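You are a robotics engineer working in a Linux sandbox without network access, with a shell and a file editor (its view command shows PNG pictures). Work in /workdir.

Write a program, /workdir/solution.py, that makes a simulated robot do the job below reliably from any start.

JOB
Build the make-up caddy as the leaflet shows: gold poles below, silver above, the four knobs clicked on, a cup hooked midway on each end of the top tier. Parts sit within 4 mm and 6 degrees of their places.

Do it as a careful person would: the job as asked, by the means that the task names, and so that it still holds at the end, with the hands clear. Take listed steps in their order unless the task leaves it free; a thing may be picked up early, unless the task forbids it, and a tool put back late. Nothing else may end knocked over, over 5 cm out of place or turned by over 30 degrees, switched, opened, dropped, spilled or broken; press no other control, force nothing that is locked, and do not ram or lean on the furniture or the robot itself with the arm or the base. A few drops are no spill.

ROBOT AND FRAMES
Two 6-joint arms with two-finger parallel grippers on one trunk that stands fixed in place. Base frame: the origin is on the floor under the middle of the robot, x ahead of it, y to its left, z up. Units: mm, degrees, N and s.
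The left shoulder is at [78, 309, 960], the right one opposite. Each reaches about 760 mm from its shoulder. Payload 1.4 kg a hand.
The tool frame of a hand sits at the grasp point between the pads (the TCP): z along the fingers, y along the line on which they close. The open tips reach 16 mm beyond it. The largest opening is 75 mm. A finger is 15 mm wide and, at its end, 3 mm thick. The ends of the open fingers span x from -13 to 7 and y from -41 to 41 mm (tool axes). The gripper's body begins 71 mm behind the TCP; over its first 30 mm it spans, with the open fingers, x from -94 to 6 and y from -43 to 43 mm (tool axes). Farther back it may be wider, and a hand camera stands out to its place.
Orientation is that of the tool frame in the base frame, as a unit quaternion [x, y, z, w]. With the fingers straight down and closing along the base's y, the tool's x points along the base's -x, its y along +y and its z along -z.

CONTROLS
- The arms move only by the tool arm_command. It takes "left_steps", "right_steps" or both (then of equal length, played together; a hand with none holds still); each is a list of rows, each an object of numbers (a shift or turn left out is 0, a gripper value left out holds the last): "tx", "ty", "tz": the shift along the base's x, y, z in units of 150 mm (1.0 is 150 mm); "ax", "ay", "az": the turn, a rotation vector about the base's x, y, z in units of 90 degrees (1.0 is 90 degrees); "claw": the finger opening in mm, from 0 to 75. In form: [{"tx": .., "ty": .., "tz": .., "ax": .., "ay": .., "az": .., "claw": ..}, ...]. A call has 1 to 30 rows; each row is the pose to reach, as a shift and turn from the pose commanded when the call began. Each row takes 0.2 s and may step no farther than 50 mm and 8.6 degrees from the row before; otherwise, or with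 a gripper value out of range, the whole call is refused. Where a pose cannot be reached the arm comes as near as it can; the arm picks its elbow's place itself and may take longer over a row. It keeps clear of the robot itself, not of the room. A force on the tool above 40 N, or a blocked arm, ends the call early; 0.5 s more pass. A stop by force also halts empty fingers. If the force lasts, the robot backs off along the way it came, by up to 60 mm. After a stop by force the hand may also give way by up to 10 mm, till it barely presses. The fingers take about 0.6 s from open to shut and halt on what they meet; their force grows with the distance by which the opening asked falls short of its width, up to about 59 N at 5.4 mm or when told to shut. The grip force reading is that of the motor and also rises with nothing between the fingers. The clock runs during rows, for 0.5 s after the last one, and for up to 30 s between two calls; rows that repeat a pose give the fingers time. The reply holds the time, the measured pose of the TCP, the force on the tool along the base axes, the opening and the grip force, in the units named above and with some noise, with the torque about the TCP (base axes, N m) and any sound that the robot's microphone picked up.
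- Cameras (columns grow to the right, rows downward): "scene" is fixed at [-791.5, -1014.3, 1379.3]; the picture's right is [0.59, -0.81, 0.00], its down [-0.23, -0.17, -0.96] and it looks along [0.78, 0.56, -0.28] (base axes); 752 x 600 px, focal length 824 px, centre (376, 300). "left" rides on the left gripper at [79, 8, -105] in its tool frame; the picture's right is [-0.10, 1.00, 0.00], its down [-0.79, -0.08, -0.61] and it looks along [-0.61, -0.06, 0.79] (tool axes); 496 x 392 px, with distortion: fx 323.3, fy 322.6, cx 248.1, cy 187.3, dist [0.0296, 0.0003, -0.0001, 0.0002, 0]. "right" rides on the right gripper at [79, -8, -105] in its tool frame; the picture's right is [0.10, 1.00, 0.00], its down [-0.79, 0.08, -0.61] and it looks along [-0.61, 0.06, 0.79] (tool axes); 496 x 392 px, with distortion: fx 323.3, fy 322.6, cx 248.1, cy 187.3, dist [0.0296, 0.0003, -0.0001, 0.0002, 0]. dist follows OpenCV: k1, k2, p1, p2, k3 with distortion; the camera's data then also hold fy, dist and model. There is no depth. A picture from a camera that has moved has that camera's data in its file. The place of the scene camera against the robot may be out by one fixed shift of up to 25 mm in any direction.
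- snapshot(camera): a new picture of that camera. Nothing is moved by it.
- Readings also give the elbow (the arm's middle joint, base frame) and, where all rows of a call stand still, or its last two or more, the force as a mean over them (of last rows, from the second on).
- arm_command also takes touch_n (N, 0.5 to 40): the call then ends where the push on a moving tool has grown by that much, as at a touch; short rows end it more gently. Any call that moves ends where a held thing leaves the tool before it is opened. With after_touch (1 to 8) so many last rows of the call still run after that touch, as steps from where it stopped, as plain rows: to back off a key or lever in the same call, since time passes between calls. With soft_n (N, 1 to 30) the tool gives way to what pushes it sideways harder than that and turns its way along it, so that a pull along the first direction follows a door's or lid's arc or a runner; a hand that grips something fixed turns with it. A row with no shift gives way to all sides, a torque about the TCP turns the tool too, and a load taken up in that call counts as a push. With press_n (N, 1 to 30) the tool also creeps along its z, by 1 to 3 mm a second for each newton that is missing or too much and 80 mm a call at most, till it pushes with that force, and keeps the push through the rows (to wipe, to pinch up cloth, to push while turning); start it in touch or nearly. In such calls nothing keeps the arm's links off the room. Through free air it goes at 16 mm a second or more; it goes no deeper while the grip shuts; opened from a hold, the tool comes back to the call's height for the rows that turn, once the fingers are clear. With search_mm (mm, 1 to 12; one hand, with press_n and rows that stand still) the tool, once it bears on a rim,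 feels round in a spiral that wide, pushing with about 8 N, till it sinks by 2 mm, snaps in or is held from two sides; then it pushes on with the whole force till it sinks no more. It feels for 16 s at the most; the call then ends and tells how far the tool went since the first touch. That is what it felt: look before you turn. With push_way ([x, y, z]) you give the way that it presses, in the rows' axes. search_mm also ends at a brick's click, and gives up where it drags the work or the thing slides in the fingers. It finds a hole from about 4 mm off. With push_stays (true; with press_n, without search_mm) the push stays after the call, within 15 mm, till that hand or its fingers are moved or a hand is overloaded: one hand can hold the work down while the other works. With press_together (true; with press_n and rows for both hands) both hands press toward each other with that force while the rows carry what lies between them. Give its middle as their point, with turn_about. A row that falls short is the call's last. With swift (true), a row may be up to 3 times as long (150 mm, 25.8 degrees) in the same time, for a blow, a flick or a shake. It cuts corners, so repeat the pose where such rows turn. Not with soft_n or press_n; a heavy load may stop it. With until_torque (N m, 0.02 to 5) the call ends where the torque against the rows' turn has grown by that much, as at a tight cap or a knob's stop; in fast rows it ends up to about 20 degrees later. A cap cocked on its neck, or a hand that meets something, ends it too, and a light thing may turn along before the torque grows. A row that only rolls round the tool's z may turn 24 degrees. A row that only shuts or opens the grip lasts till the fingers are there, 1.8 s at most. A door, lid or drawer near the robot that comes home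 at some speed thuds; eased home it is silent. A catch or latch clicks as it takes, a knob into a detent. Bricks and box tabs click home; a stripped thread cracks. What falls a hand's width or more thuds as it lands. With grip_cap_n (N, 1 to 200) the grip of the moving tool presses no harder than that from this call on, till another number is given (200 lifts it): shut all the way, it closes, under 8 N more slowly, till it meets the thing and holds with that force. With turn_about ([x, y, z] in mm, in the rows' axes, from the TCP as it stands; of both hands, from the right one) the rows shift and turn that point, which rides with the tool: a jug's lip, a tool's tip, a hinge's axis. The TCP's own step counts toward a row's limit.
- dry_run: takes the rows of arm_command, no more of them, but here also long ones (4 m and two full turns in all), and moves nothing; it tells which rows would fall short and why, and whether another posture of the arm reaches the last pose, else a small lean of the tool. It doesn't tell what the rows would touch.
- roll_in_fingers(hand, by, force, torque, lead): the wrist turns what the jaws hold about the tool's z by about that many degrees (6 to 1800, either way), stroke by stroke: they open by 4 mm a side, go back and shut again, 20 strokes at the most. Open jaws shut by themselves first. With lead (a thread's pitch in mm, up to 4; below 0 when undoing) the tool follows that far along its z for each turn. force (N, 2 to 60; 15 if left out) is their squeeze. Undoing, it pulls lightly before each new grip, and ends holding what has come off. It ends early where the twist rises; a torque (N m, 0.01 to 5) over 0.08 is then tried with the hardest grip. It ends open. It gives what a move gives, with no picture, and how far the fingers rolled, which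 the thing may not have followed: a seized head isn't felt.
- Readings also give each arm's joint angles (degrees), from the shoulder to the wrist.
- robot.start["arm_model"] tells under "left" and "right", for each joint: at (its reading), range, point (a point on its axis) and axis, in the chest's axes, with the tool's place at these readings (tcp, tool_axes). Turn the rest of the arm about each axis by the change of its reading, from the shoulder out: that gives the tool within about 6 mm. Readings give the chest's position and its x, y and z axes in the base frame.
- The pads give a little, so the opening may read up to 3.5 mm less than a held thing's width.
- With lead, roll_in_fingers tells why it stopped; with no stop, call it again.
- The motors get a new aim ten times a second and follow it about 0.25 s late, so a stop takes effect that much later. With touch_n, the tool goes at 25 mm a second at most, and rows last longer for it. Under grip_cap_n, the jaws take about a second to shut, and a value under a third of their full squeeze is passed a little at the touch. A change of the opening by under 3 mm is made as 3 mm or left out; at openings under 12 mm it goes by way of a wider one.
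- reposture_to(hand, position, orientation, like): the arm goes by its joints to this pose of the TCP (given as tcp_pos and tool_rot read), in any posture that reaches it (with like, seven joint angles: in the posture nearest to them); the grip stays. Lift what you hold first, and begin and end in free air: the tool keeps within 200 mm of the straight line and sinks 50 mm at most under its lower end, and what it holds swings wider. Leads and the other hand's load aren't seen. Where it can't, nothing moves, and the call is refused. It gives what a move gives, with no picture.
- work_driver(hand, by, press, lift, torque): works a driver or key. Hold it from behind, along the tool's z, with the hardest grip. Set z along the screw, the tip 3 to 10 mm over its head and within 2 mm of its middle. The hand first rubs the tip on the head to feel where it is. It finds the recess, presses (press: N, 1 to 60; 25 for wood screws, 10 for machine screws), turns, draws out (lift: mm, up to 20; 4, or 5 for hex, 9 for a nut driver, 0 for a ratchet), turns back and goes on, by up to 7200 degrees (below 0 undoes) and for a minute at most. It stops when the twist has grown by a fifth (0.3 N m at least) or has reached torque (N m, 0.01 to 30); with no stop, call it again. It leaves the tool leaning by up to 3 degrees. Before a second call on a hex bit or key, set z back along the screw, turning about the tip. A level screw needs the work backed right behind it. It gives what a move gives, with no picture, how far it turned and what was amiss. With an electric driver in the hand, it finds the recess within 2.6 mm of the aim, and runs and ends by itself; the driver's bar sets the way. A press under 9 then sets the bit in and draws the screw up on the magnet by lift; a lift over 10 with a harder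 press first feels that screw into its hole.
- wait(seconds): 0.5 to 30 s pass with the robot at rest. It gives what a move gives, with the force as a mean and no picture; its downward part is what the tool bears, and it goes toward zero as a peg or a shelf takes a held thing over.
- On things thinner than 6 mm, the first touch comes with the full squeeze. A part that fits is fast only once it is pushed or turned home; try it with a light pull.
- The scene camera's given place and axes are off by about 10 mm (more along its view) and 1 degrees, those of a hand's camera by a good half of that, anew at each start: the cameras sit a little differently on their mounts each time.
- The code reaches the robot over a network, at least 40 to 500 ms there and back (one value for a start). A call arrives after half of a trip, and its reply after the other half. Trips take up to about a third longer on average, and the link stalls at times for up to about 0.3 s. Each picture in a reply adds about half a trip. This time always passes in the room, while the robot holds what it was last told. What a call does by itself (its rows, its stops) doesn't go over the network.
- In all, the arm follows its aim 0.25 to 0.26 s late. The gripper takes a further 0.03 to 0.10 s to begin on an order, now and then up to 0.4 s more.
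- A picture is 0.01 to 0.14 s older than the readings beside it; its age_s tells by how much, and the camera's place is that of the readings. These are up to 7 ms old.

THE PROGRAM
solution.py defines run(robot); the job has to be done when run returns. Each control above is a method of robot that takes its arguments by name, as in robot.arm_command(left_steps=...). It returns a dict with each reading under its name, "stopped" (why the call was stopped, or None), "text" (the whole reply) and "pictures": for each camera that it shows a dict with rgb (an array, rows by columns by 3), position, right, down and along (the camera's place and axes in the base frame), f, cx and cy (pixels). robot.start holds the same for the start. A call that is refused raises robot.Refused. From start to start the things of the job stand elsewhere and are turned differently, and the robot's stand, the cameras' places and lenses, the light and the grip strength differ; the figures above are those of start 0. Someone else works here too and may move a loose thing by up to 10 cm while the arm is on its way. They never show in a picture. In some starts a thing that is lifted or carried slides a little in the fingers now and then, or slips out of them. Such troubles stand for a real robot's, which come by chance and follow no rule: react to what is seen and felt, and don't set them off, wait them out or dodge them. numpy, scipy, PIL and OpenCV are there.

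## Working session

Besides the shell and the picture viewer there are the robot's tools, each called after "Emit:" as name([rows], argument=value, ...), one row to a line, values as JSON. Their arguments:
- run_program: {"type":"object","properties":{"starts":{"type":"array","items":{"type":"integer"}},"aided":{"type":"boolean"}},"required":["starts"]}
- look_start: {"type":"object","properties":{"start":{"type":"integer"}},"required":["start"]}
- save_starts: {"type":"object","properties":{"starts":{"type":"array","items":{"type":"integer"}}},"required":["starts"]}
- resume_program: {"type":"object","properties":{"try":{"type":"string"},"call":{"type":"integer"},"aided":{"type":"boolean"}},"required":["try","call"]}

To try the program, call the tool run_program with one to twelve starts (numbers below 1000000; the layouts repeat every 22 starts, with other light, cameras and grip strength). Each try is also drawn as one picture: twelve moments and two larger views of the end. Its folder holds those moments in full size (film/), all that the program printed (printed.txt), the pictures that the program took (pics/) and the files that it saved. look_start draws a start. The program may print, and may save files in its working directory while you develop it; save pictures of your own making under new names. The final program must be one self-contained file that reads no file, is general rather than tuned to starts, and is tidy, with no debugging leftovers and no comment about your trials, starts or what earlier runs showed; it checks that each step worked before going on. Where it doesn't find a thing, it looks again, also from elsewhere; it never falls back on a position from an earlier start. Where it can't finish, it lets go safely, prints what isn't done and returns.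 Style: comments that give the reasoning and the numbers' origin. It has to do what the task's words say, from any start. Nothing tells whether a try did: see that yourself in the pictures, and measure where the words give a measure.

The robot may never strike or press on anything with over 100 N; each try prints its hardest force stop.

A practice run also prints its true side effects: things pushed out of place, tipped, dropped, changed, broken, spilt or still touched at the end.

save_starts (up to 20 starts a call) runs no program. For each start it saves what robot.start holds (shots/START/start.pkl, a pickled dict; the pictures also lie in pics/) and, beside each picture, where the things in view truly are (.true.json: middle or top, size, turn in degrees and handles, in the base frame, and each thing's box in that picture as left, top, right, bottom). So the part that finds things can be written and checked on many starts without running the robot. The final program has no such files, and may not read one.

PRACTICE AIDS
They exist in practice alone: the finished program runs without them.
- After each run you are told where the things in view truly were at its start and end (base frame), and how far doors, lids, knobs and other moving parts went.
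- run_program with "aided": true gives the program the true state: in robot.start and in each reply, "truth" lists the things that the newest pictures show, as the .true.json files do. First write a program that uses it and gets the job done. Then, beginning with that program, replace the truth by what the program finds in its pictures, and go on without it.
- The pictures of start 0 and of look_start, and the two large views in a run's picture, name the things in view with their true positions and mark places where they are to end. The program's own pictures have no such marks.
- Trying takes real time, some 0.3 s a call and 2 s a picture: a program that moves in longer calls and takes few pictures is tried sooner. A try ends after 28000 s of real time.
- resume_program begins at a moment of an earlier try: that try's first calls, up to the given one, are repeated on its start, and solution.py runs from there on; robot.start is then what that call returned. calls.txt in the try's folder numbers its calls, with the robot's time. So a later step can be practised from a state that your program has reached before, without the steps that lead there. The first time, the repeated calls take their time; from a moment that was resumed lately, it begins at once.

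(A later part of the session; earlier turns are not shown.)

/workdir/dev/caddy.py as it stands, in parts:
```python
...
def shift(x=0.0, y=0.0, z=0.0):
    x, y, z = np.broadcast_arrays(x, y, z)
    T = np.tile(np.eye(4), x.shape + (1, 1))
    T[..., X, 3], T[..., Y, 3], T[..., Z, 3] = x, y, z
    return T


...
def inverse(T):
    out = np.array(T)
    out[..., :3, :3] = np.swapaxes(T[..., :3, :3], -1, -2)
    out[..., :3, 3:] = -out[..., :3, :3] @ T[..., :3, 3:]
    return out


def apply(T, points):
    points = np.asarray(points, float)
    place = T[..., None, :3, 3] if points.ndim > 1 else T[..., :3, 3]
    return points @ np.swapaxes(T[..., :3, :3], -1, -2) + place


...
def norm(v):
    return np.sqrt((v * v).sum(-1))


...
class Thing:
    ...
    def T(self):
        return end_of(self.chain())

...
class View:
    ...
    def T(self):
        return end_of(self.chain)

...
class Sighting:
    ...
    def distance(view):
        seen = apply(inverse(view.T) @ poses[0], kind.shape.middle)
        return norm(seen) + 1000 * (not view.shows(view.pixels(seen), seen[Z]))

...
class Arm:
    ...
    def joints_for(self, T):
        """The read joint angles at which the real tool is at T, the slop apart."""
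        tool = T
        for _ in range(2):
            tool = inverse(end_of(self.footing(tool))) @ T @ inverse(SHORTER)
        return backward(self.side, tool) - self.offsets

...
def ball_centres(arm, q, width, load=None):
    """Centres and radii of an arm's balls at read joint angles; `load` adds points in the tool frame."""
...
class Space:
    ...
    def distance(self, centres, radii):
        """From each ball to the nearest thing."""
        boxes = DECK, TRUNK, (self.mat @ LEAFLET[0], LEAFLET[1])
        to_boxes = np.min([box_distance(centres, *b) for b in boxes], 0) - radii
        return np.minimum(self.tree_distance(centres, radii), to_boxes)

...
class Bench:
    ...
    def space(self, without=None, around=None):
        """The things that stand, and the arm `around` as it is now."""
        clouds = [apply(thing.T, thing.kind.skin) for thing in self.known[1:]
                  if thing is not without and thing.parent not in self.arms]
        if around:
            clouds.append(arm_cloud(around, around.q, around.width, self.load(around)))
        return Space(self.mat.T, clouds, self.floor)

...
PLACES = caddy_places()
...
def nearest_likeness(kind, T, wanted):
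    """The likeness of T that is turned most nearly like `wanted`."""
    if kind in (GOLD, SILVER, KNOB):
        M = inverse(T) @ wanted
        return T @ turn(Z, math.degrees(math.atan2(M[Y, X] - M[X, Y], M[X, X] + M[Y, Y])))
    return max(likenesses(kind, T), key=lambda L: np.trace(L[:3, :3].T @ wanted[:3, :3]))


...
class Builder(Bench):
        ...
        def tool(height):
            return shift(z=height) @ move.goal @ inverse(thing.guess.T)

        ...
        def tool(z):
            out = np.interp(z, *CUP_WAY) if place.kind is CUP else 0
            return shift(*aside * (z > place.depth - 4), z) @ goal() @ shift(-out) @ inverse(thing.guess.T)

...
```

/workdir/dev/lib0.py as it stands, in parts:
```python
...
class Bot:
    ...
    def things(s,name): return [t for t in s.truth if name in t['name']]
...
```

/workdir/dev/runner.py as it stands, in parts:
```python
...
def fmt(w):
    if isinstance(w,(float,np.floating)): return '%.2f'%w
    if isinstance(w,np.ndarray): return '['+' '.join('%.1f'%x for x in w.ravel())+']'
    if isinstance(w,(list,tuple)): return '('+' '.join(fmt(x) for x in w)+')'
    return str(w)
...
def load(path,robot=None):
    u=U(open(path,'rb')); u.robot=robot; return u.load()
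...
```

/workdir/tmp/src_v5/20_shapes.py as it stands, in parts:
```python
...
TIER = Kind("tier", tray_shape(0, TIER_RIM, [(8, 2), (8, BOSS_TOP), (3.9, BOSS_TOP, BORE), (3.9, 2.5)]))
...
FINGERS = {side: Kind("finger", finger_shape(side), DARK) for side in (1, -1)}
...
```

View /workdir/tmp/m.png

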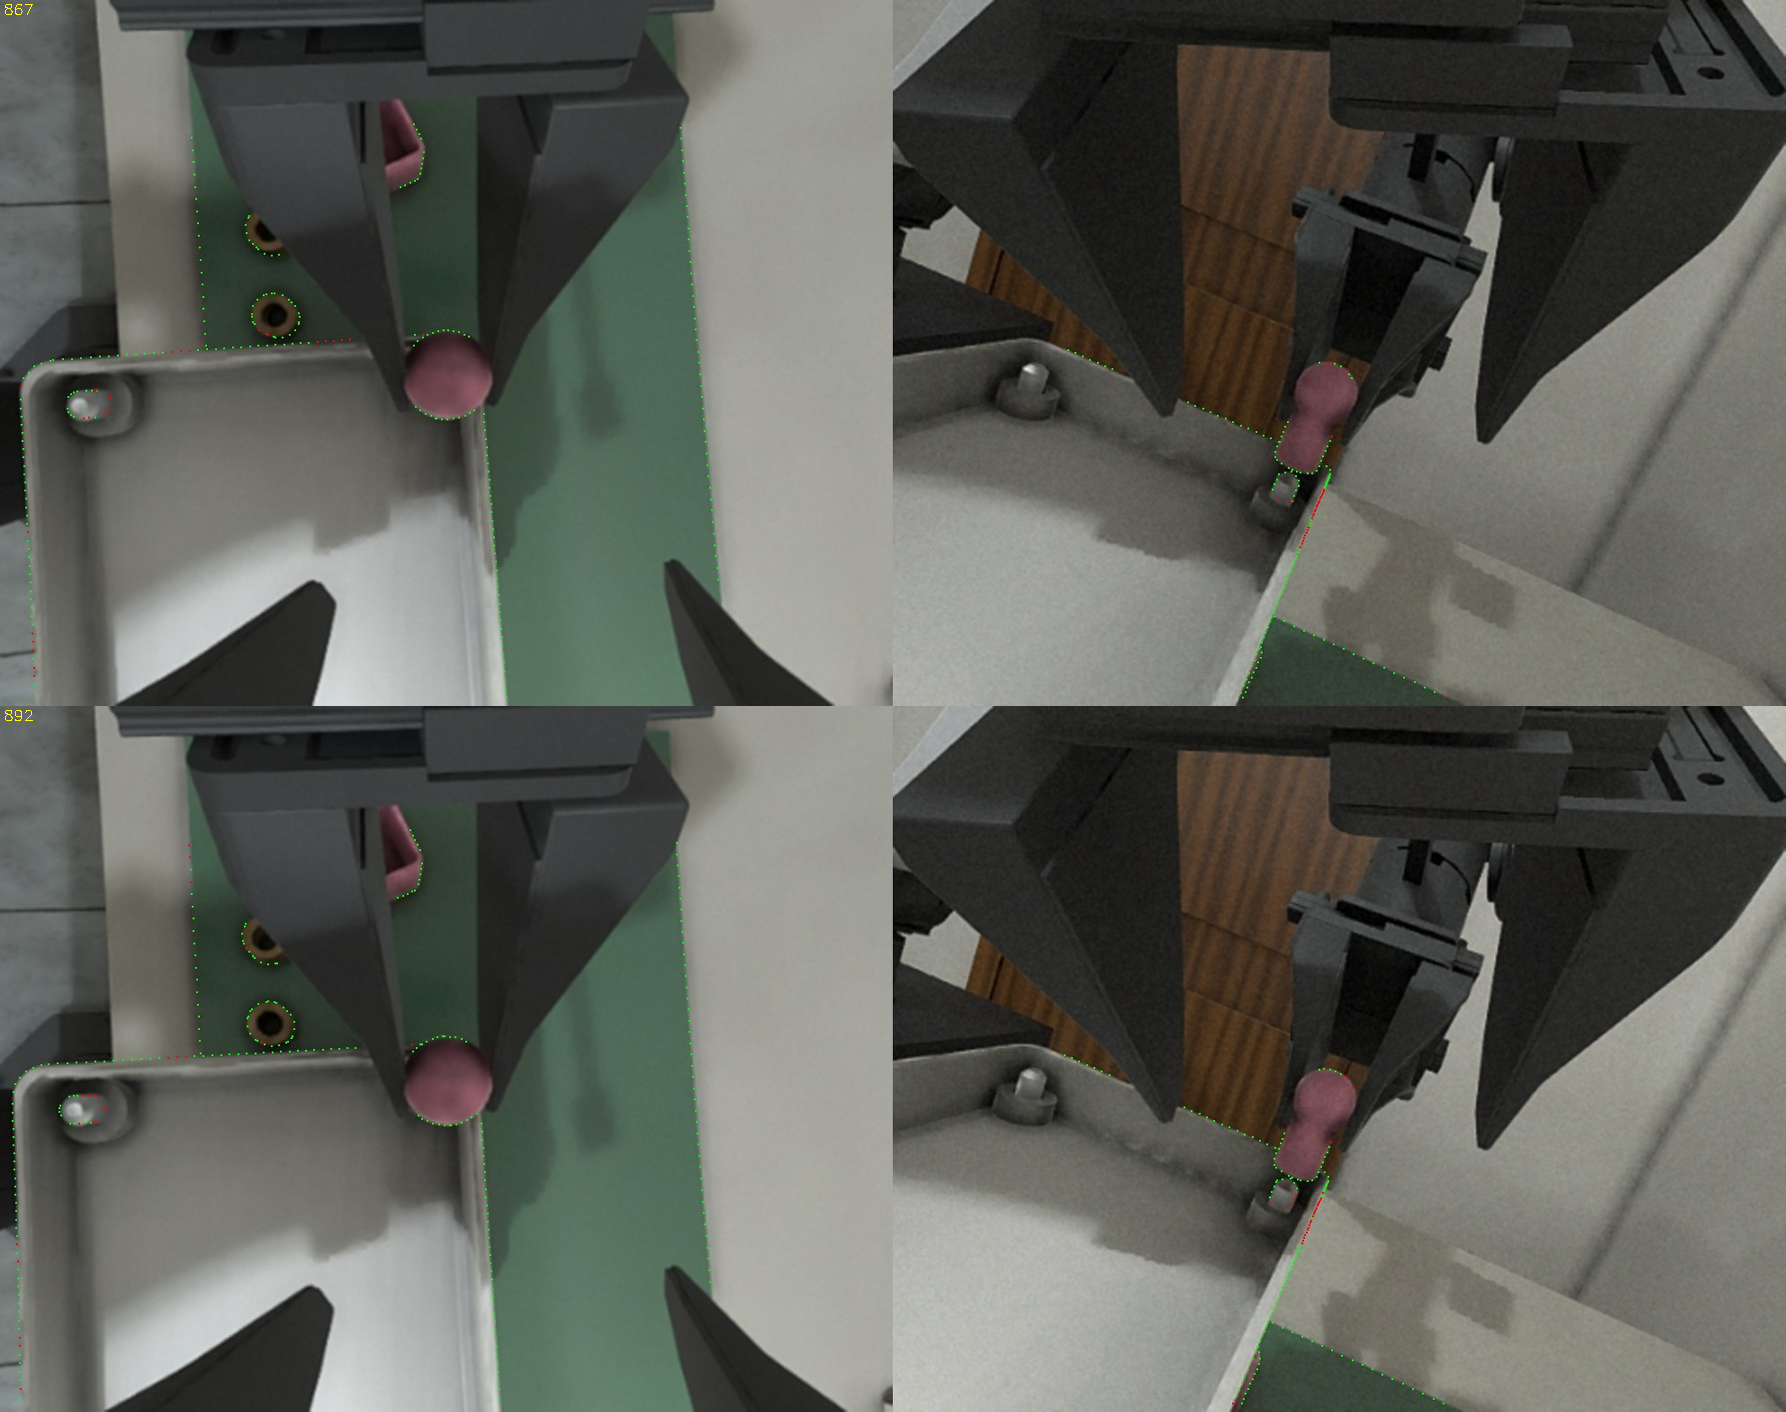

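```bash
cd /workdir; cat dev/src/70_planning.py
```

```text
# ------------------------------------------------------------------------------------- planning

RANDOM = np.random.default_rng(1)
FAR = 25.0                                                  # clearances beyond this are all alike
SWING = np.array([10, 10, 8, 4.5, 3.5, 2])                  # mm that a degree of each joint moves the hand
DECK_EDGE, DECK_TOP = 175.0, 857.0                          # the deck that the arms stand on
DECK = shift(DECK_EDGE - 100, 0, DECK_TOP - 32), (100, 425, 32)         # boxes: their middle and half sizes
TRUNK = shift(0, 0, 1300), (60, 60, 500)
# The leaflet's easel stands behind the mat's right half; this is a box around it in the mat's frame.
LEAFLET = shift(397, -327, 120) @ turn(Z, -77), (220, 106, 145)


def ball_centres(arm, q, width, load=None):
    """Centres and radii of an arm's balls at read joint angles; `load` adds points in the tool frame."""
    balls = arm_balls(arm.side, round(width))
    if load is not None:
        balls = np.r_[balls, np.c_[np.full(len(load), 6), load, np.zeros(len(load))]]
    frames = arm.frames(q)
    centres = np.empty(q.shape[:-1] + (len(balls), 3))
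    for link in set(balls[:, 0]):
        centres[..., balls[:, 0] == link, :] = apply(frames[int(link)], balls[balls[:, 0] == link, 1:4])
    return centres, balls[:, 4] + 3 * (balls[:, 4] > 14)    # the big balls are the rougher fit


def arm_cloud(arm, q, width, load=None):
    """Points round an arm. The robot holds the other one back up to 23 mm before the balls meet; 13 mm
    of that are added here, and every plan keeps at least 13 more."""
    centres, radii = ball_centres(arm, q, width, load)
    big = radii > 7
    return np.r_[centres[~big], (centres[big, None] + (radii[big, None, None] + 13) * BALL).reshape(-1, 3)]


def box_distance(points, T, half_sizes):
    beyond = abs(apply(inverse(T), points)) - half_sizes
    return norm(np.maximum(beyond, 0)) + np.minimum(beyond.max(-1), 0)


class Space:
    """What must not be touched: points on the things, the mat, the table and a few boxes."""

    def __init__(self, mat, clouds, floor=MAT_TOP - MAT_THICKNESS):
        self.mat, self.clouds, self.floor = mat, clouds, floor
        self.tree = cKDTree(np.concatenate([np.zeros((1, 3)), *clouds]), balanced_tree=False, compact_nodes=False)

    def plus(self, *clouds):
        return Space(self.mat, [*self.clouds, *clouds], self.floor)

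    def tree_distance(self, centres, radii):
        """From each ball to the nearest of the points."""
        radii, gaps = np.broadcast_to(radii, centres.shape[:-1]), np.zeros(centres.shape[:-1])
        for group in (radii < 14, radii >= 14):
            gaps[group] = self.tree.query(centres[group], distance_upper_bound=FAR + radii[group].max(initial=0))[0]
        return np.minimum(gaps - radii, FAR)

    def distance(self, centres, radii):
        """From each ball to the nearest thing."""
        boxes = DECK, TRUNK, (self.mat @ LEAFLET[0], LEAFLET[1])
        to_boxes = np.min([box_distance(centres, *b) for b in boxes], 0) - radii
        return np.minimum(self.tree_distance(centres, radii), to_boxes)

    def height(self, centres, radii=0.0, wider=0):
        """From each ball to the table or the mat, which may be taken to be wider than it is."""
        above_mat = box_distance(centres, self.mat @ shift(z=-50), (MAT_X + wider, MAT_Y + wider, 50))
        return np.minimum(above_mat, centres[..., Z] - self.floor) - radii

    def gaps(self, arm, q, width, load=None):
        """An arm's clearance, and how far it stays above parts that may lie where they are not known to be."""
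        centres, radii = ball_centres(arm, q, width, load)
        return np.stack([np.minimum(self.distance(centres, radii), self.height(centres, radii)).min(-1),
                         (centres[..., Z] - radii).min(-1) - MAT_TOP - BASE_RIM + 5], -1)

    def clearance(self, arm, q, width, load=None):
        return self.gaps(arm, q, width, load)[..., 0]


def straight(a, b, spacing):
    return a + np.linspace(0, 1, int(norm((b - a) * SWING) / spacing) + 2)[:, None] * (b - a)


def find_path(arm, space, goal, load=None, room=15.0):
    """The joint angles at the corners of a short free way to the goal, or None. It is a random
    roadmap whose legs are checked only when the shortest way uses them."""
    ends = np.array([arm.q, goal])
    at_ends = space.gaps(arm, ends, arm.width, load)

    def free(q):
        # Near an end that is itself tight, the way only has to widen as it leaves.
        needed = (at_ends - 1 + 0.1 * norm((q[:, None] - ends) * SWING)[..., None]).min(1)
        return (space.gaps(arm, q, arm.width, load) >= np.minimum(needed, room)).all(-1)

    if free(straight(*ends, 12)).all():
        return ends
    for count in (150, 600):
        up, back = grid((40, 90, 150), (0, 60, 140))
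        tools = forward(arm.side, ends)[:, None]
        away = unit((tools[..., :3, 3] - shoulder(arm.side)) * [1, 1, 0]) * back[:, None]
        raised = backward(arm.side, shift(-away[..., X], -away[..., Y], up) @ tools).reshape(-1, 6)
        scatter = RANDOM.normal(size=(count, 6)) * [25, 25, 25, 25, 15, 20] * RANDOM.uniform(0.2, 1.3, (count, 1))
        nodes = np.r_[raised, ends[0] + RANDOM.uniform(0, 1, (count, 1)) * (ends[1] - ends[0]) + scatter]
        nodes = nodes[joint_margin(nodes) > 3]
        nodes = np.r_[ends, nodes[free(nodes)]]
        lengths, checked = norm((nodes[:, None] - nodes) * SWING) + 40, set()
        while len(checked) < count:
            previous = dijkstra(lengths, indices=1, return_predecessors=True)[1]
            if previous[0] < 0:
                break
            way = [0]
            while way[-1] != 1:
                way.append(previous[way[-1]])
            for leg in set(itertools.pairwise(way)) - checked:
                checked.add(leg)
                if not free(straight(*nodes[list(leg)], 12)).all():
                    lengths[leg] = lengths[leg[::-1]] = 0           # no leg
                    break
            else:
                return nodes[way]
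    return None


def viewpoints(arm, space, targets, distances, tilts, wanted=150, count=3000):
    """Random free postures whose camera faces one of the targets. While too few turn up, the ranges
    of distance and tilt widen. Gives joints and cameras."""
    def between(low, high):
        return RANDOM.uniform(low, high, count)

    mount, joints = arm.mount.T, np.zeros((0, 6))
    for wider in range(0, 32, 4):
        tools = pointing(between(-150, 150), between(tilts[0] - wider, tilts[1] + wider))
        cameras = tools @ mount @ turn(Z, between(-20, 20))
        cameras[:, :3, 3] = targets[RANDOM.integers(len(targets), size=count)]
        # The target shows just beyond the fingertips, where the picture is free all across.
        ray = unit(np.c_[between(-0.1, 0.1), between(-0.25, -0.1), np.ones(count)])
        ray *= between(distances[0], distances[1] + 4 * wider)[:, None]
        q = arm.joints_for(cameras @ shift(*-ray.T) @ inverse(mount))
        q = q[joint_margin(q) > 6][:600]
        joints = np.r_[joints, q[space.clearance(arm, q, 75) > 20]]
        if len(joints) >= wanted:
            break
    return joints, arm.frames(joints)[-1] @ mount


def line_of_sight(space, cameras, targets, short_of):
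    """For each camera and target, whether the way between is free until so many mm before the target."""
    toward = cameras[:, None, :3, 3] - targets
    points = targets[:, None] + unit(toward)[:, :, None] * np.arange(short_of, 260, 8.0)[:, None]
    beyond = np.arange(short_of, 260, 8.0) > norm(toward)[..., None]
    return ((space.tree.query(points, distance_upper_bound=6)[0] > 5) | beyond).all(-1)


# --------------------------------------------------------------------------------------- grasps

# T is the tool in the part's frame; `swing` is how the closing jaws turn the part before that holds.
Grasp = collections.namedtuple("Grasp", "T width opening cost swing", defaults=[np.eye(4)])
Move = collections.namedtuple("Move", "cost thing arm grasp start goal")
SLACK = 2.5         # mm or degrees of the planned margins that may be used up once a part is in the hand
HOVER = {BASE: 45, TIER: 45, GOLD: 70, SILVER: 60, KNOB: 45, CUP: 50}       # the fingers are then clear above it


def finger_drop(tilt):
    """How far the fingertips' lowest corner lies under the TCP."""
    return 16 * math.cos(math.radians(tilt)) + 7 * abs(math.sin(math.radians(tilt)))


def pole_grasps(kind, makeshift):
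    """Just under the shoulder, and best at a tilt of 40 degrees: that passes the pin and reaches far."""
    top = GOLD_SHOULDER if kind is GOLD else SILVER_SHOULDER
    holds = (14, 3, 5, 0), (28, 3, 10, 0.3), (28, 0, 12.5, 0.8)        # the last is for a pole that lies
    for (below, across, depth, cost), tilt in itertools.product(holds, range(-140, 141, 10)):
        yield Grasp(shift(z=top - below) @ pointing(0, tilt) @ shift(across, 0, -depth), 2 * POLE_RADIUS, 34,
                    cost + abs(abs(tilt) - 40) / 100)
    if makeshift:       # askew across a pole that lies
        for along, way, askew, tilt in zip(*grid((-25, 0, 20), (0, 180), range(-54, 55, 18), (0, 20, 35, 44, 50))):
            spot = inverse(resting_poses(kind)[1]) @ shift(along, 0, POLE_RADIUS)
            yield Grasp(spot @ pointing(way, tilt) @ shift(-2, 0, -12.5), 2 * POLE_RADIUS, round(32 + 0.8 * abs(askew)),
                        2 + abs(askew) / 18, spot @ turn(Z, askew) @ inverse(spot))


def knob_grasps(kind, makeshift):
    """By the ball and near the fingertips, since the ball lies only 10 mm above the table."""
    for tilt, (depth, opening, cost) in itertools.product(range(-150, 151, 6), ((10, 35, 0), (12.5, 29, 1))):
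        yield Grasp(shift(z=BALL_HEIGHT) @ pointing(0, tilt) @ shift(1, 0, -depth), 2 * BALL_RADIUS, opening, cost)
    if makeshift:       # askew by the ball, or from the ball to the stem's end
        lying = resting_poses(kind)[0]
        ball, end = apply(lying, [[0, 0, BALL_HEIGHT], [0, 0, 0]])
        for heading, tilt, roll in zip(*grid(range(0, 360, 15), (-30, 0, 20, 35, 44, 50, 53, 56), (0, -18, 18))):
            tool = pointing(heading, tilt) @ turn(Z, roll) @ shift(1, 0, -12.5)
            reach = abs((end - ball) @ tool[:3, Y])
            middle, width, opening = (ball, 21, 33) if reach < 19 else (ball + 0.35 * (end - ball), 12 + reach, 48)
            if roll == 0 or tilt > 45:
                yield Grasp(inverse(lying) @ shift(*middle) @ tool, round(width), opening, 2 + abs(roll) / 18)


def tray_grasps(kind, _):
    """By a wall, as deep as the floor allows, and best near the centre of mass."""
    for heading, tilt in itertools.product((0, 90, 180, 270), (-30, -15, 0, 15, 30, 40, 50, 58)):
        out, alongs = (TRAY_Y, (0, -15, 15, -35, 35, -55)) if heading % 180 == 0 else (TRAY_X, (0, -15, 15))
        z = (BASE_RIM if kind is BASE else TIER_RIM) - 18 + finger_drop(tilt)
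        for side, along in itertools.product((1, -1), alongs):
            yield Grasp(turn(Z, heading) @ shift(along, side * (out - WALL / 2), z) @ pointing(0, tilt), WALL, 22,
                        abs(along) / 50 + out / 200)


def cup_grasps(_, makeshift):
    """Across the cup, or by one of the three walls that have no hook."""
    walls = shift(1.4 - CUP_X) @ turn(Z, 90), shift(-3, CUP_Y - 1.4), shift(-3, 1.4 - CUP_Y)
    for way, tilt in itertools.product((0, 180), range(-120, 121, 10)):
        z, tool = CUP_RIM - 17 + finger_drop(tilt), turn(Z, way) @ pointing(0, tilt)
        yield Grasp(shift(-3, 0, 26) @ tool @ shift(z=-4), 2 * CUP_Y, 64, 0.3)
        if abs(tilt) <= 60:
            yield from (Grasp(wall @ shift(z=z) @ tool, WALL, 20, cost) for wall, cost in zip(walls, (0.2, 0.6, 0.6)))
    if makeshift:       # by the top of a wall and askew, which reaches farthest
        walls = walls[0], shift(y=CUP_Y - 1.4), shift(y=1.4 - CUP_Y)
        for wall, way, askew, tilt in itertools.product(walls, (0, 180), range(-24, 25, 12), (0, 30, 45, 50, 55, 60)):
            spot = wall @ turn(Z, way)
            yield Grasp(spot @ shift(-4, 0, CUP_RIM - 11 + finger_drop(tilt)) @ pointing(0, tilt), WALL, 24,
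                        2 + abs(askew) / 12, spot @ turn(Z, askew) @ inverse(spot))


@functools.cache
def grasps_of(kind, makeshift=False):
    """The ways to hold a part in which the open hand clears it. For round parts, `likenesses` supplies
    the turn about their axis. Makeshift grasps only serve to get a part out of a tight or far place."""
    def fits(grasp):
        balls = arm_balls(0, grasp.opening)
        balls = balls[balls[:, 0] == 6]
        gaps = skin.query(apply(grasp.swing @ grasp.T, balls[:, 1:4]))[0] - balls[:, 4]
        return (gaps > np.where(balls[:, 4] > 14, 11, 3)).all()

    skin = cKDTree(kind.skin)
    source = {GOLD: pole_grasps, SILVER: pole_grasps, KNOB: knob_grasps, CUP: cup_grasps}.get(kind, tray_grasps)
    return list(filter(fits, source(kind, makeshift)))


def likenesses(kind, T, leans=(0, -12, 12, -24, 24)):
    """The poses that look the same as T. A lying round part keeps only those with y about level."""
    if kind is CUP:
        return T[None]
    if kind in (BASE, TIER):
        return T @ turn(Z, [0, 180])
    if T[Z, Z] > 0.85:
        return T @ turn(Z, np.arange(0, 360, 15))
    return T @ turn(Z, math.degrees(math.atan2(T[Z, Y], T[Z, X])) + np.add(*grid((0, 180), leans)))


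def grasp_costs(arm, space, kind, grasps, poses, wanted=True, slack=0):
    """For each pose and grasp, how awkward it is to come straight down to it; infinite if impossible."""
    tools = poses[:, None] @ np.array([g.T for g in grasps])
    q = arm.joints_for(shift(z=np.array([0, 0.4, 1]) * HOVER[kind])[:, None, None] @ tools)
    margin = joint_margin(q).min(0) + slack
    # Fingers that point back to their own side put the wrist where the other hand has to watch from.
    costs = 4 * np.exp(-abs(margin) / 6) + 2.5 * np.maximum(arm.side * tools[..., Y, Z], 0)
    # Nearly level fingers press badly, since the wrist is the softest joint.
    tilt = np.degrees(np.arccos(np.clip(-tools[..., Z, Z], -1, 1)))
    costs += np.maximum(tilt - 60, 0) / 8
    costs[(margin < 3) | (tilt > 72 + 4 * slack) | ~np.array(wanted)] = np.inf
    for opening, level in itertools.product({g.opening for g in grasps}, q):
        chosen = np.isfinite(costs) & [g.opening == opening for g in grasps]
        if chosen.any():
            balls = ball_centres(arm, level[chosen], opening)
            gap, height = space.distance(*balls).min(-1) + slack, space.height(*balls).min(-1) + slack + 1
            tight = 2 * np.exp(-abs(gap) / 4) + np.exp(-abs(height) / 1.5)
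            tight += 1.5 * (space.height(*balls, wider=3).min(-1) + slack + 1 < 0)     # a finger may land on the edge
            costs[chosen] += np.where((gap > 1) & (height > 0), tight, np.inf)
    return costs


def best_of(arm, space, kind, grasps, T, slack=0):
    """For each grasp, its least cost among T's likenesses, and that likeness."""
    poses = likenesses(kind, T)
    costs = grasp_costs(arm, space, kind, grasps, poses, slack=slack)
    return costs.min(0), poses[costs.argmin(0)]


def present_grasp(thing):
    return Grasp(inverse(thing.guess.T), thing.parent.width, thing.parent.opening, 0)


def ways_to_hold(arms, thing, space, whim=0, makeshift=False):
    """For each arm that can: the grasps, their costs, the likenesses they take, and the slack allowed
    later on. A part in the hand has just its grasp. `whim` adds chance to the costs."""
    if thing.parent in arms:
        return [(thing.parent, [present_grasp(thing)], np.zeros(1), [thing.T], SLACK)]
    grasps, ways = grasps_of(thing.kind, makeshift), []
    for arm in arms:
        costs, starts = best_of(arm, space, thing.kind, [g._replace(T=g.swing @ g.T) for g in grasps], thing.T)
        ways.append((arm, grasps, costs + [g.cost for g in grasps] + RANDOM.uniform(0, whim, len(grasps)), starts, 0))
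    return ways


def direct_move(ways, thing, goal, space):
    """The best way to bring a thing to the goal without changing the grasp."""
    moves = []
    for arm, grasps, picks, starts, slack in ways:
        puts, goals = best_of(arm, space, thing.kind, grasps, goal, slack)
        # A hand that reaches across the middle leaves the other one no room to watch.
        puts += np.maximum(-arm.side * (goals @ np.array([g.T for g in grasps]))[:, Y, 3], 0) / 100
        k = (picks + puts).argmin()
        moves.append(Move(picks[k] + puts[k], thing, arm, grasps[k], starts[k], goals[k]))
    return min(moves, key=lambda move: move.cost)


def detour(arms, ways, thing, goal, spots, space, later_space):
    """The best move to one of the resting spots, from which a second move reaches the goal."""
    kind = thing.kind
    poses = np.array([likenesses(kind, spot, [0]) for spot in spots])

    def at_spots(arm, room, grasps, other_end, slack=0):
        wanted = other_end <= min(np.sort(other_end)[:25].max(), 1e3)
        costs = grasp_costs(arm, room, kind, grasps, poses.reshape(-1, 4, 4), wanted, slack)
        return (costs + other_end).reshape(len(spots), -1)

    # Where no second move is in sight, a spot nearer to the goal is still a gain.
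    seconds, moves = 30 + norm(spots[:, :3, 3] - goal[:3, 3]) / 20, []
    for arm in arms:
        puts = best_of(arm, later_space, kind, grasps_of(kind), goal)[0] + [g.cost for g in grasps_of(kind)]
        seconds = np.minimum(seconds, at_spots(arm, later_space, grasps_of(kind), puts).min(1))
    for arm, grasps, picks, starts, slack in ways:
        costs = at_spots(arm, space, grasps, picks, slack) + seconds[:, None]
        spot, likeness, k = np.unravel_index(costs.argmin(), (*poses.shape[:2], len(grasps)))
        moves.append(Move(costs.min(), thing, arm, grasps[k], starts[k], poses[spot, likeness]))
    return min(moves, key=lambda move: move.cost)


def last_resort(thing, spots, space):
    """For a part that sits askew in the fingers: the move that brings it lowest over one of the spots,
    however it is then turned."""
    arm, kind, grasp = thing.parent, thing.kind, present_grasp(thing)
    spots = np.repeat(spots[:, :3, 3], 8, axis=0)
    tools = pointing(RANDOM.uniform(-90, 90, len(spots)), RANDOM.uniform(-30, 60, len(spots)))
    points = np.r_[apply(thing.guess.T, kind.shape.points), box((-13, 7), (-20, 20), (0, 16))]      # and the fingertips
    x, y, z = apply(tools @ thing.guess.T, kind.shape.middle).T
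    lift = 1 - apply(tools, points)[..., Z].min(1)
    goals = shift(spots[:, X] - x, spots[:, Y] - y, space.mat[Z, 3] + lift) @ tools @ thing.guess.T
    costs = 60 + z + lift + grasp_costs(arm, space, kind, [grasp], goals, slack=SLACK)[:, 0]
    return Move(costs.min(), thing, arm, grasp, thing.T, goals[costs.argmin()])
```

```bash
cd /workdir; grep -n "BALL_HEIGHT\|BOSS_TOP\|TIER_RIM\|^CORNERS\|^TRAY_X" dev/src/20_shapes.py | head -8; grep -n -A32 "^def finger_shape\|^def arm_balls" dev/src/20_shapes.py | head -90; cat > dev/t63.py <<'EOF'
from runner import *
import glob,re
c.note=lambda *w:None
from scipy.spatial import cKDTree
rows=[]
for d in sorted(glob.glob('/workdir/runs/01[6-9]_start*')+glob.glob('/workdir/runs/02*')):
    step=None; last=None; first=True; F=0
    for l in open(d+'/log.txt'):
        w=l.split()
        if len(w)<3: continue
        if w[2]=='==': step=w[3]
        if step!='knob': continue
        if w[2]=='held': first=True
        if w[2]=='gap': last=int(w[0]); F=0
        if w[2]=='push': F=max(F,float(re.findall(r'\[(.*?)\]',l)[1].split()[2]))
        if w[2]=='eased':
            try: b,views,things=load(d+'/lk/%04d.pkl'%last)
            except Exception as e: print(d,last,e); continue
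            k=things[0]; arm=k.parent; tier=things[1]
            goal=min((tier.T@p.T for p in c.PLACES.values() if p.kind is c.KNOB),key=lambda T:c.norm(T[:3,3]-k.T[:3,3]))
            goal=c.nearest_likeness(c.KNOB,goal,k.T); tool=goal@c.inverse(k.guess.T)
            # how far can the hand sink before a finger meets the tier
            pts=np.concatenate([c.apply(tool@c.shift(y=s*19.1/2),c.FINGERS[s].skin) for s in(1,-1)])
            tree=cKDTree(c.apply(tier.T,c.TIER.skin)); room=next((z for z in np.arange(-5,15,0.5) if tree.query(pts-[0,0,z],distance_upper_bound=3)[0].min()<1.3),15)
            ball=c.apply(k.guess.T,np.array([0,0,c.BALL_HEIGHT]))
            balls=c.ball_centres(arm,arm.joints_for(tool),arm.opening); gap=b.space(without=k).distance(*balls).min()
            e=re.findall(r'\[(.*?)\]',l)[0].split()[2]
            print(d[-11:],w[0],arm.name[0],'first' if first else 'again','snap' if 'snap' in l else '----','F %.0f'%F,'eased',e,'room %.1f'%room,'gap %.1f'%gap,'tilt %.0f'%np.degrees(np.arccos(-tool[2,2])),'xup %.1f'%tool[2,0],'ball',fmt(ball),flush=True)
            first=False
EOF
cd dev; python3 t63.py > ../tmp/a.txt 2>&1; grep -c snap ../tmp/a.txt; grep -v snap ../tmp/a.txt; grep snap ../tmp/a.txt | sort -k11 -n | head -30
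```

```text
76:TRAY_X, TRAY_Y, WALL = 100.0, 60.0, 2.0                 # half sizes of the base and the tiers
77:CORNERS = [(88.0, 48.0), (-88.0, 48.0), (-88.0, -48.0), (88.0, -48.0)]   # the poles' axes
78:BASE_RIM, SOCKET_TOP, SOCKET_FLOOR, TIER_RIM, BOSS_TOP = 42.0, 40.5, 21.0, 25.5, 12.5
81:BALL_RADIUS, BALL_HEIGHT, STEM_RADIUS = 10.5, 25.5, 7.7
101:    ball = [(BALL_RADIUS * math.cos(a), BALL_HEIGHT + BALL_RADIUS * math.sin(a)) for a in arc]
134:TIER = Kind("tier", tray_shape(0, TIER_RIM, [(8, 2), (8, BOSS_TOP), (3.9, BOSS_TOP, BORE), (3.9, 2.5)]))
118:def finger_shape(side):
119-    rings = [np.array([[front, side * outer, z], [back, side * outer, z], [back, side * inner, z],
120-                       [front, side * inner, z]])[::side] for z, front, back, inner, outer in FINGER]
121-    return Shape(capped([(ring, 0) for ring in rings]))
122-
123-
124-class Kind:
125-    """What all parts of one sort share. `colour` weighs red, green and blue so that the part stands out."""
126-
127-    def __init__(self, name, shape, colour=None):
128-        self.name, self.shape, self.colour = name, shape, colour
129-        self.skin = shape.skin(2.5 if shape.radius < 200 else 100)
130-
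131-
132-PINK, GOLDEN, GREEN, DARK = (1.5, -2.0, 0.5), (0.9, 0.4, -1.3), (-1.6, 1.6, 0.0), (-0.4, -0.4, -0.4)
133-BASE = Kind("base", tray_shape(15.5, BASE_RIM, [(10, 17.5), (10, 41), (8, 41), (6.9, 39.2, BORE), (6.9, 21)]), PINK)
134-TIER = Kind("tier", tray_shape(0, TIER_RIM, [(8, 2), (8, BOSS_TOP), (3.9, BOSS_TOP, BORE), (3.9, 2.5)]))
135-GOLD = Kind("gold pole", pole_shape(GOLD_SHOULDER, GOLD_TIP), GOLDEN)
136-SILVER = Kind("silver pole", pole_shape(SILVER_SHOULDER, SILVER_TIP))
137-KNOB = Kind("knob", knob_shape(), PINK)
138-CUP = Kind("cup", cup_shape(), PINK)
139-MAT = Kind("mat", Shape(square_loft(MAT_X, MAT_Y, 0.1, [(0, -0.1), (0, 0)])), GREEN)
140-HOLDER = Kind("holder", Shape(round_loft([(0, 0), (12.7, 0), (12.7, 18), (0, 18)])), GOLDEN)
141-PEG = Kind("peg", Shape(round_loft([(0, 0), (3.8, 0), (3.8, 8), (0, 8)])), GOLDEN)
142-FINGERS = {side: Kind("finger", finger_shape(side), DARK) for side in (1, -1)}
143-BALL = unit(np.random.default_rng(0).normal(size=(100, 3)))         # points all over a unit sphere
144-BASE.skin = np.concatenate([BASE.skin] + [8 * BALL + [x, y, 8] for x, y in CORNERS])    # its grey feet
145-
146-
147-def arm_blocks(side, width):
148-    """Convex blocks that cover an arm, as (index into link_frames, corners)."""
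149-    blocks = [(6, box((-94, 8), (-55, 55), (-101, -59))), (6, box((-80, -8), (-36, 36), (-190, -101))),
150-              (6, box((70, 100), (9 * side - 16, 9 * side + 16), (-134, -103))),
--
160:def arm_balls(side, width):
161-    """Balls that fill an arm, as rows of (index into link_frames, x, y, z, radius)."""
162-    balls = [(6, x, y, -82, 21) for x in (-73, -43, -14) for y in (-28, 0, 28)]
163-    balls += [(6, 85, 9 * side + y, -119, 12) for y in (-7, 7)] + [(6, x, 6 * side, -119, 11) for x in (10, 28, 46, 64)]
164-    balls += [(6, -44, 0, -125, 36), (6, -44, 0, -165, 36), (3, 0, 0, 0, 45), (3, 0, 0, -70, 42), (3, 45, 0, -70, 42)]
165-    balls += [(2, -45 * (1 - k / 4), 0, FOREARM * k / 5, 45) for k in range(5)]
166-    balls += [(1, 0, 0, UPPER_ARM * k / 4, 50) for k in (2, 3, 4)]
167-    for z in (14.5, 11, 6, 0, -8, -18, -30, -44, -56):
168-        front, back, inner, outer = (np.interp(z, FINGER[:, 0], FINGER[:, k]) for k in range(1, 5))
169-        r = max(1.5, (outer - inner) / 2)
170-        for x, s in zip(*grid(np.linspace(front - r, back + r, 4 if z > -20 else 5), (1, -1))):
171-            balls.append((6, x, s * (width / 2 + inner + r), z, r))
172-    return np.array(balls)
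56
016_start23 732 r first ---- F 8 eased 12.0 room 3.5 gap 7.2 tilt 61 xup -0.9 ball [-2.4 0.3 11.5]
016_start23 792 l first ---- F 3 eased 5.6 room 3.5 gap 6.8 tilt 71 xup -0.9 ball [-1.7 -0.4 13.2]
016_start23 807 l again ---- F 5 eased 6.7 room 3.0 gap 6.5 tilt 71 xup -0.9 ball [-2.1 -0.5 13.6]
016_start29 941 r first ---- F 36 eased 2.4 room 1.0 gap 1.3 tilt 45 xup 0.7 ball [1.2 0.2 9.2]
016_start29 961 r again ---- F 5 eased 13.7 room 1.5 gap 1.9 tilt 45 xup 0.7 ball [0.9 0.4 9.6]
016_start29 989 r again ---- F 31 eased 2.7 room 0.5 gap 1.0 tilt 45 xup 0.7 ball [1.3 0.2 8.9]
016_start29 1006 r again ---- F 7 eased 13.1 room 2.0 gap 2.6 tilt 45 xup 0.7 ball [0.6 0.4 10.0]
016_start29 1038 r again ---- F 30 eased 1.5 room 2.0 gap 2.4 tilt 45 xup 0.7 ball [0.7 0.3 9.9]
016_start29 1069 r again ---- F 32 eased 2.0 room 1.0 gap 1.7 tilt 45 xup 0.7 ball [1.0 0.5 9.6]
016_start29 1093 r again ---- F 30 eased 1.9 room 1.0 gap 1.9 tilt 45 xup 0.7 ball [0.9 0.3 9.5]
016_start29 1117 r again ---- F 34 eased 1.4 room 1.5 gap 1.8 tilt 46 xup 0.7 ball [0.7 0.3 9.9]
/016_start5 770 l first ---- F 5 eased 12.9 room 3.0 gap 8.0 tilt 61 xup -0.9 ball [-1.9 -0.8 10.7]
018_start31 873 r first ---- F 10 eased 13.6 room -5.0 gap -0.8 tilt 25 xup 0.4 ball [4.6 0.3 0.3]
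018_start31 891 r again ---- F 9 eased 13.5 room -5.0 gap -0.0 tilt 28 xup 0.5 ball [4.9 0.4 -0.4]
018_start31 919 r again ---- F 9 eased 12.7 room -5.0 gap 0.6 tilt 30 xup 0.5 ball [4.8 0.2 -0.1]
018_start31 939 r again ---- F 8 eased 12.9 room -5.0 gap -0.2 tilt 32 xup 0.5 ball [5.0 0.6 -0.4]
018_start31 967 r again ---- F 7 eased 12.4 room -5.0 gap -0.5 tilt 32 xup 0.5 ball [4.9 0.5 -0.5]
018_start31 981 r again ---- F 5 eased 15.5 room -5.0 gap -0.9 tilt 32 xup 0.5 ball [4.9 0.4 -0.6]
018_start31 998 r again ---- F 9 eased 12.9 room -5.0 gap -0.9 tilt 32 xup 0.5 ball [4.9 0.3 -0.6]
018_start31 1013 r again ---- F 4 eased 13.1 room -5.0 gap -0.8 tilt 32 xup 0.5 ball [4.8 0.2 -0.6]
018_start33 916 l first ---- F 7 eased 11.0 room 4.5 gap 4.4 tilt 42 xup 0.7 ball [-0.9 0.0 10.3]
018_start33 930 l again ---- F 6 eased 9.7 room 3.5 gap 4.2 tilt 42 xup 0.7 ball [-0.8 0.1 10.0]
018_start33 946 l again ---- F 7 eased 10.9 room 3.5 gap 4.0 tilt 43 xup 0.7 ball [-0.8 0.0 10.0]
018_start33 970 l again ---- F 8 eased 8.6 room 4.5 gap 4.8 tilt 42 xup 0.7 ball [-1.2 -0.0 10.6]
018_start37 881 l first ---- F 27 eased 3.2 room 0.0 gap 0.7 tilt 36 xup 0.6 ball [2.6 -0.1 8.1]
018_start37 905 l again ---- F 34 eased 2.8 room -0.5 gap 0.4 tilt 36 xup 0.6 ball [2.9 0.1 7.7]
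018_start37 924 l again ---- F 6 eased 7.7 room 0.0 gap 0.7 tilt 37 xup 0.6 ball [2.8 0.1 7.9]
018_start37 946 l again ---- F 5 eased 11.9 room -0.5 gap 0.4 tilt 36 xup 0.6 ball [2.9 0.0 7.7]
018_start37 978 l again ---- F 31 eased 2.8 room 0.0 gap 0.8 tilt 38 xup 0.6 ball [2.7 0.1 8.1]
018_start37 1004 l again ---- F 30 eased 2.6 room 0.0 gap 0.8 tilt 38 xup 0.6 ball [2.8 -0.0 7.9]
018_start37 1032 l again ---- F 32 eased 2.6 room 0.0 gap 1.1 tilt 39 xup 0.6 ball [2.8 0.0 8.0]
018_start37 1059 l again ---- F 29 eased 3.8 room 0.0 gap 1.1 tilt 38 xup 0.6 ball [2.9 -0.2 7.8]
018_start37 1229 r first ---- F 30 eased 1.5 room 2.0 gap 2.8 tilt 37 xup 0.6 ball [1.2 0.1 9.3]
018_start37 1260 r again ---- F 35 eased 0.8 room 1.0 gap 2.6 tilt 41 xup 0.7 ball [1.2 0.0 9.0]
018_start37 1288 r again ---- F 31 eased 3.0 room 1.0 gap 2.9 tilt 42 xup 0.7 ball [1.4 -0.1 9.0]
018_start37 1317 r again ---- F 32 eased 1.8 room -0.5 gap 2.6 tilt 41 xup 0.7 ball [1.8 -0.1 8.3]
018_start37 1347 r again ---- F 33 eased 1.0 room 0.5 gap 3.2 tilt 41 xup 0.6 ball [1.5 -0.1 8.7]
018_start37 1377 r again ---- F 36 eased 1.8 room 0.5 gap 3.3 tilt 41 xup 0.7 ball [1.3 -0.0 8.9]
018_start37 1403 r again ---- F 35 eased 1.5 room 0.0 gap 3.3 tilt 42 xup 0.7 ball [1.6 -0.1 8.6]
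018_start37 1427 r again ---- F 32 eased 2.7 room 0.5 gap 3.8 tilt 41 xup 0.7 ball [1.3 0.1 9.0]
018_start39 702 r first ---- F 3 eased 8.1 room 4.5 gap 8.3 tilt 64 xup -0.9 ball [-1.5 0.2 13.0]
016_start26 930 l first snap F 16 eased 0.8 room 1.5 gap 3.5 tilt 73 xup -1.0 ball [-5.8 -0.8 14.4]
018_start33 1114 r first snap F 17 eased 0.3 room 1.5 gap 4.1 tilt 43 xup 0.7 ball [1.5 0.4 10.1]
/016_start5 884 l first snap F 18 eased -0.3 room 2.0 gap 3.3 tilt 60 xup 0.9 ball [-1.3 0.2 11.3]
016_start32 731 r first snap F 19 eased -0.0 room 2.0 gap 3.2 tilt 59 xup 0.9 ball [-1.5 0.1 10.2]
018_start41 856 l first snap F 17 eased 1.3 room 2.0 gap 2.7 tilt 52 xup 0.8 ball [0.5 -0.6 12.2]
/016_start5 793 l again snap F 17 eased -1.0 room 2.5 gap 8.0 tilt 62 xup -0.9 ball [-1.8 -0.8 10.4]
016_start23 880 r first snap F 14 eased 0.0 room 2.5 gap 3.0 tilt 60 xup 0.9 ball [0.3 0.2 13.4]
016_start29 848 r first snap F 16 eased -0.7 room 2.5 gap 8.0 tilt 62 xup -0.9 ball [-2.1 0.3 10.4]
018_start31 1186 r first snap F 17 eased -0.3 room 2.5 gap 6.4 tilt 67 xup -0.9 ball [-2.8 0.4 11.9]
018_start41 691 r first snap F 11 eased 2.4 room 2.5 gap 3.6 tilt 42 xup 0.7 ball [2.7 0.2 12.3]
016_start23 754 r again snap F 14 eased 2.0 room 3.0 gap 7.7 tilt 60 xup -0.9 ball [-1.2 0.4 10.2]
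016_start29 1178 r first snap F 14 eased 0.3 room 3.0 gap 8.0 tilt 64 xup -0.9 ball [-1.7 -0.3 11.4]
016_start32 643 r first snap F 15 eased 0.6 room 3.0 gap 7.7 tilt 61 xup -0.9 ball [-1.4 0.2 10.4]
016_start34 815 l first snap F 18 eased 0.7 room 3.0 gap 7.4 tilt 59 xup -0.9 ball [-2.3 0.5 10.8]
018_start22 724 r first snap F 14 eased 0.4 room 3.0 gap 7.6 tilt 60 xup -0.9 ball [-1.1 0.2 9.9]
018_start31 1137 l first snap F 17 eased -0.2 room 3.0 gap 7.6 tilt 59 xup -0.9 ball [-1.8 -0.6 10.4]
018_start37 815 r first snap F 16 eased -0.6 room 3.0 gap 8.4 tilt 58 xup -0.8 ball [-1.6 0.3 10.9]
018_start39 831 r again snap F 17 eased -0.6 room 3.0 gap 6.0 tilt 43 xup 0.7 ball [-0.6 0.3 10.1]
018_start41 736 r first snap F 13 eased 0.6 room 3.0 gap 7.5 tilt 63 xup -0.9 ball [-2.5 0.1 12.7]
016_start23 835 l again snap F 18 eased 0.1 room 3.5 gap 6.5 tilt 71 xup -0.9 ball [-2.2 -0.6 14.2]
016_start25 758 l first snap F 13 eased -0.6 room 3.5 gap 4.0 tilt 44 xup 0.7 ball [-1.0 -0.2 9.8]
016_start26 1013 r first snap F 15 eased 0.2 room 3.5 gap 8.2 tilt 58 xup -0.8 ball [-0.4 -0.1 10.2]
016_start29 1241 r first snap F 14 eased 0.2 room 3.5 gap 5.3 tilt 37 xup 0.6 ball [0.2 -0.1 11.2]
018_start31 1078 r first snap F 15 eased 0.1 room 3.5 gap 7.9 tilt 58 xup -0.9 ball [-1.4 0.1 11.2]
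018_start60 806 r first snap F 16 eased 0.8 room 3.5 gap 2.5 tilt 48 xup 0.7 ball [0.5 0.0 11.0]
016_start29 893 l first snap F 17 eased -0.8 room 4.0 gap 8.9 tilt 60 xup -0.9 ball [-0.9 -0.6 11.5]
016_start34 890 l first snap F 15 eased 0.2 room 4.0 gap 7.1 tilt 59 xup -0.9 ball [-1.3 -0.2 11.1]
018_start22 825 l first snap F 17 eased 1.4 room 4.0 gap 9.3 tilt 67 xup -0.9 ball [-0.9 -0.7 13.0]
018_start33 750 r first snap F 14 eased 1.1 room 4.0 gap 8.3 tilt 40 xup -0.6 ball [-1.0 0.1 11.0]
018_start37 1179 r first snap F 16 eased 0.8 room 4.0 gap 8.2 tilt 61 xup -0.9 ball [-1.4 -0.4 12.0]
```

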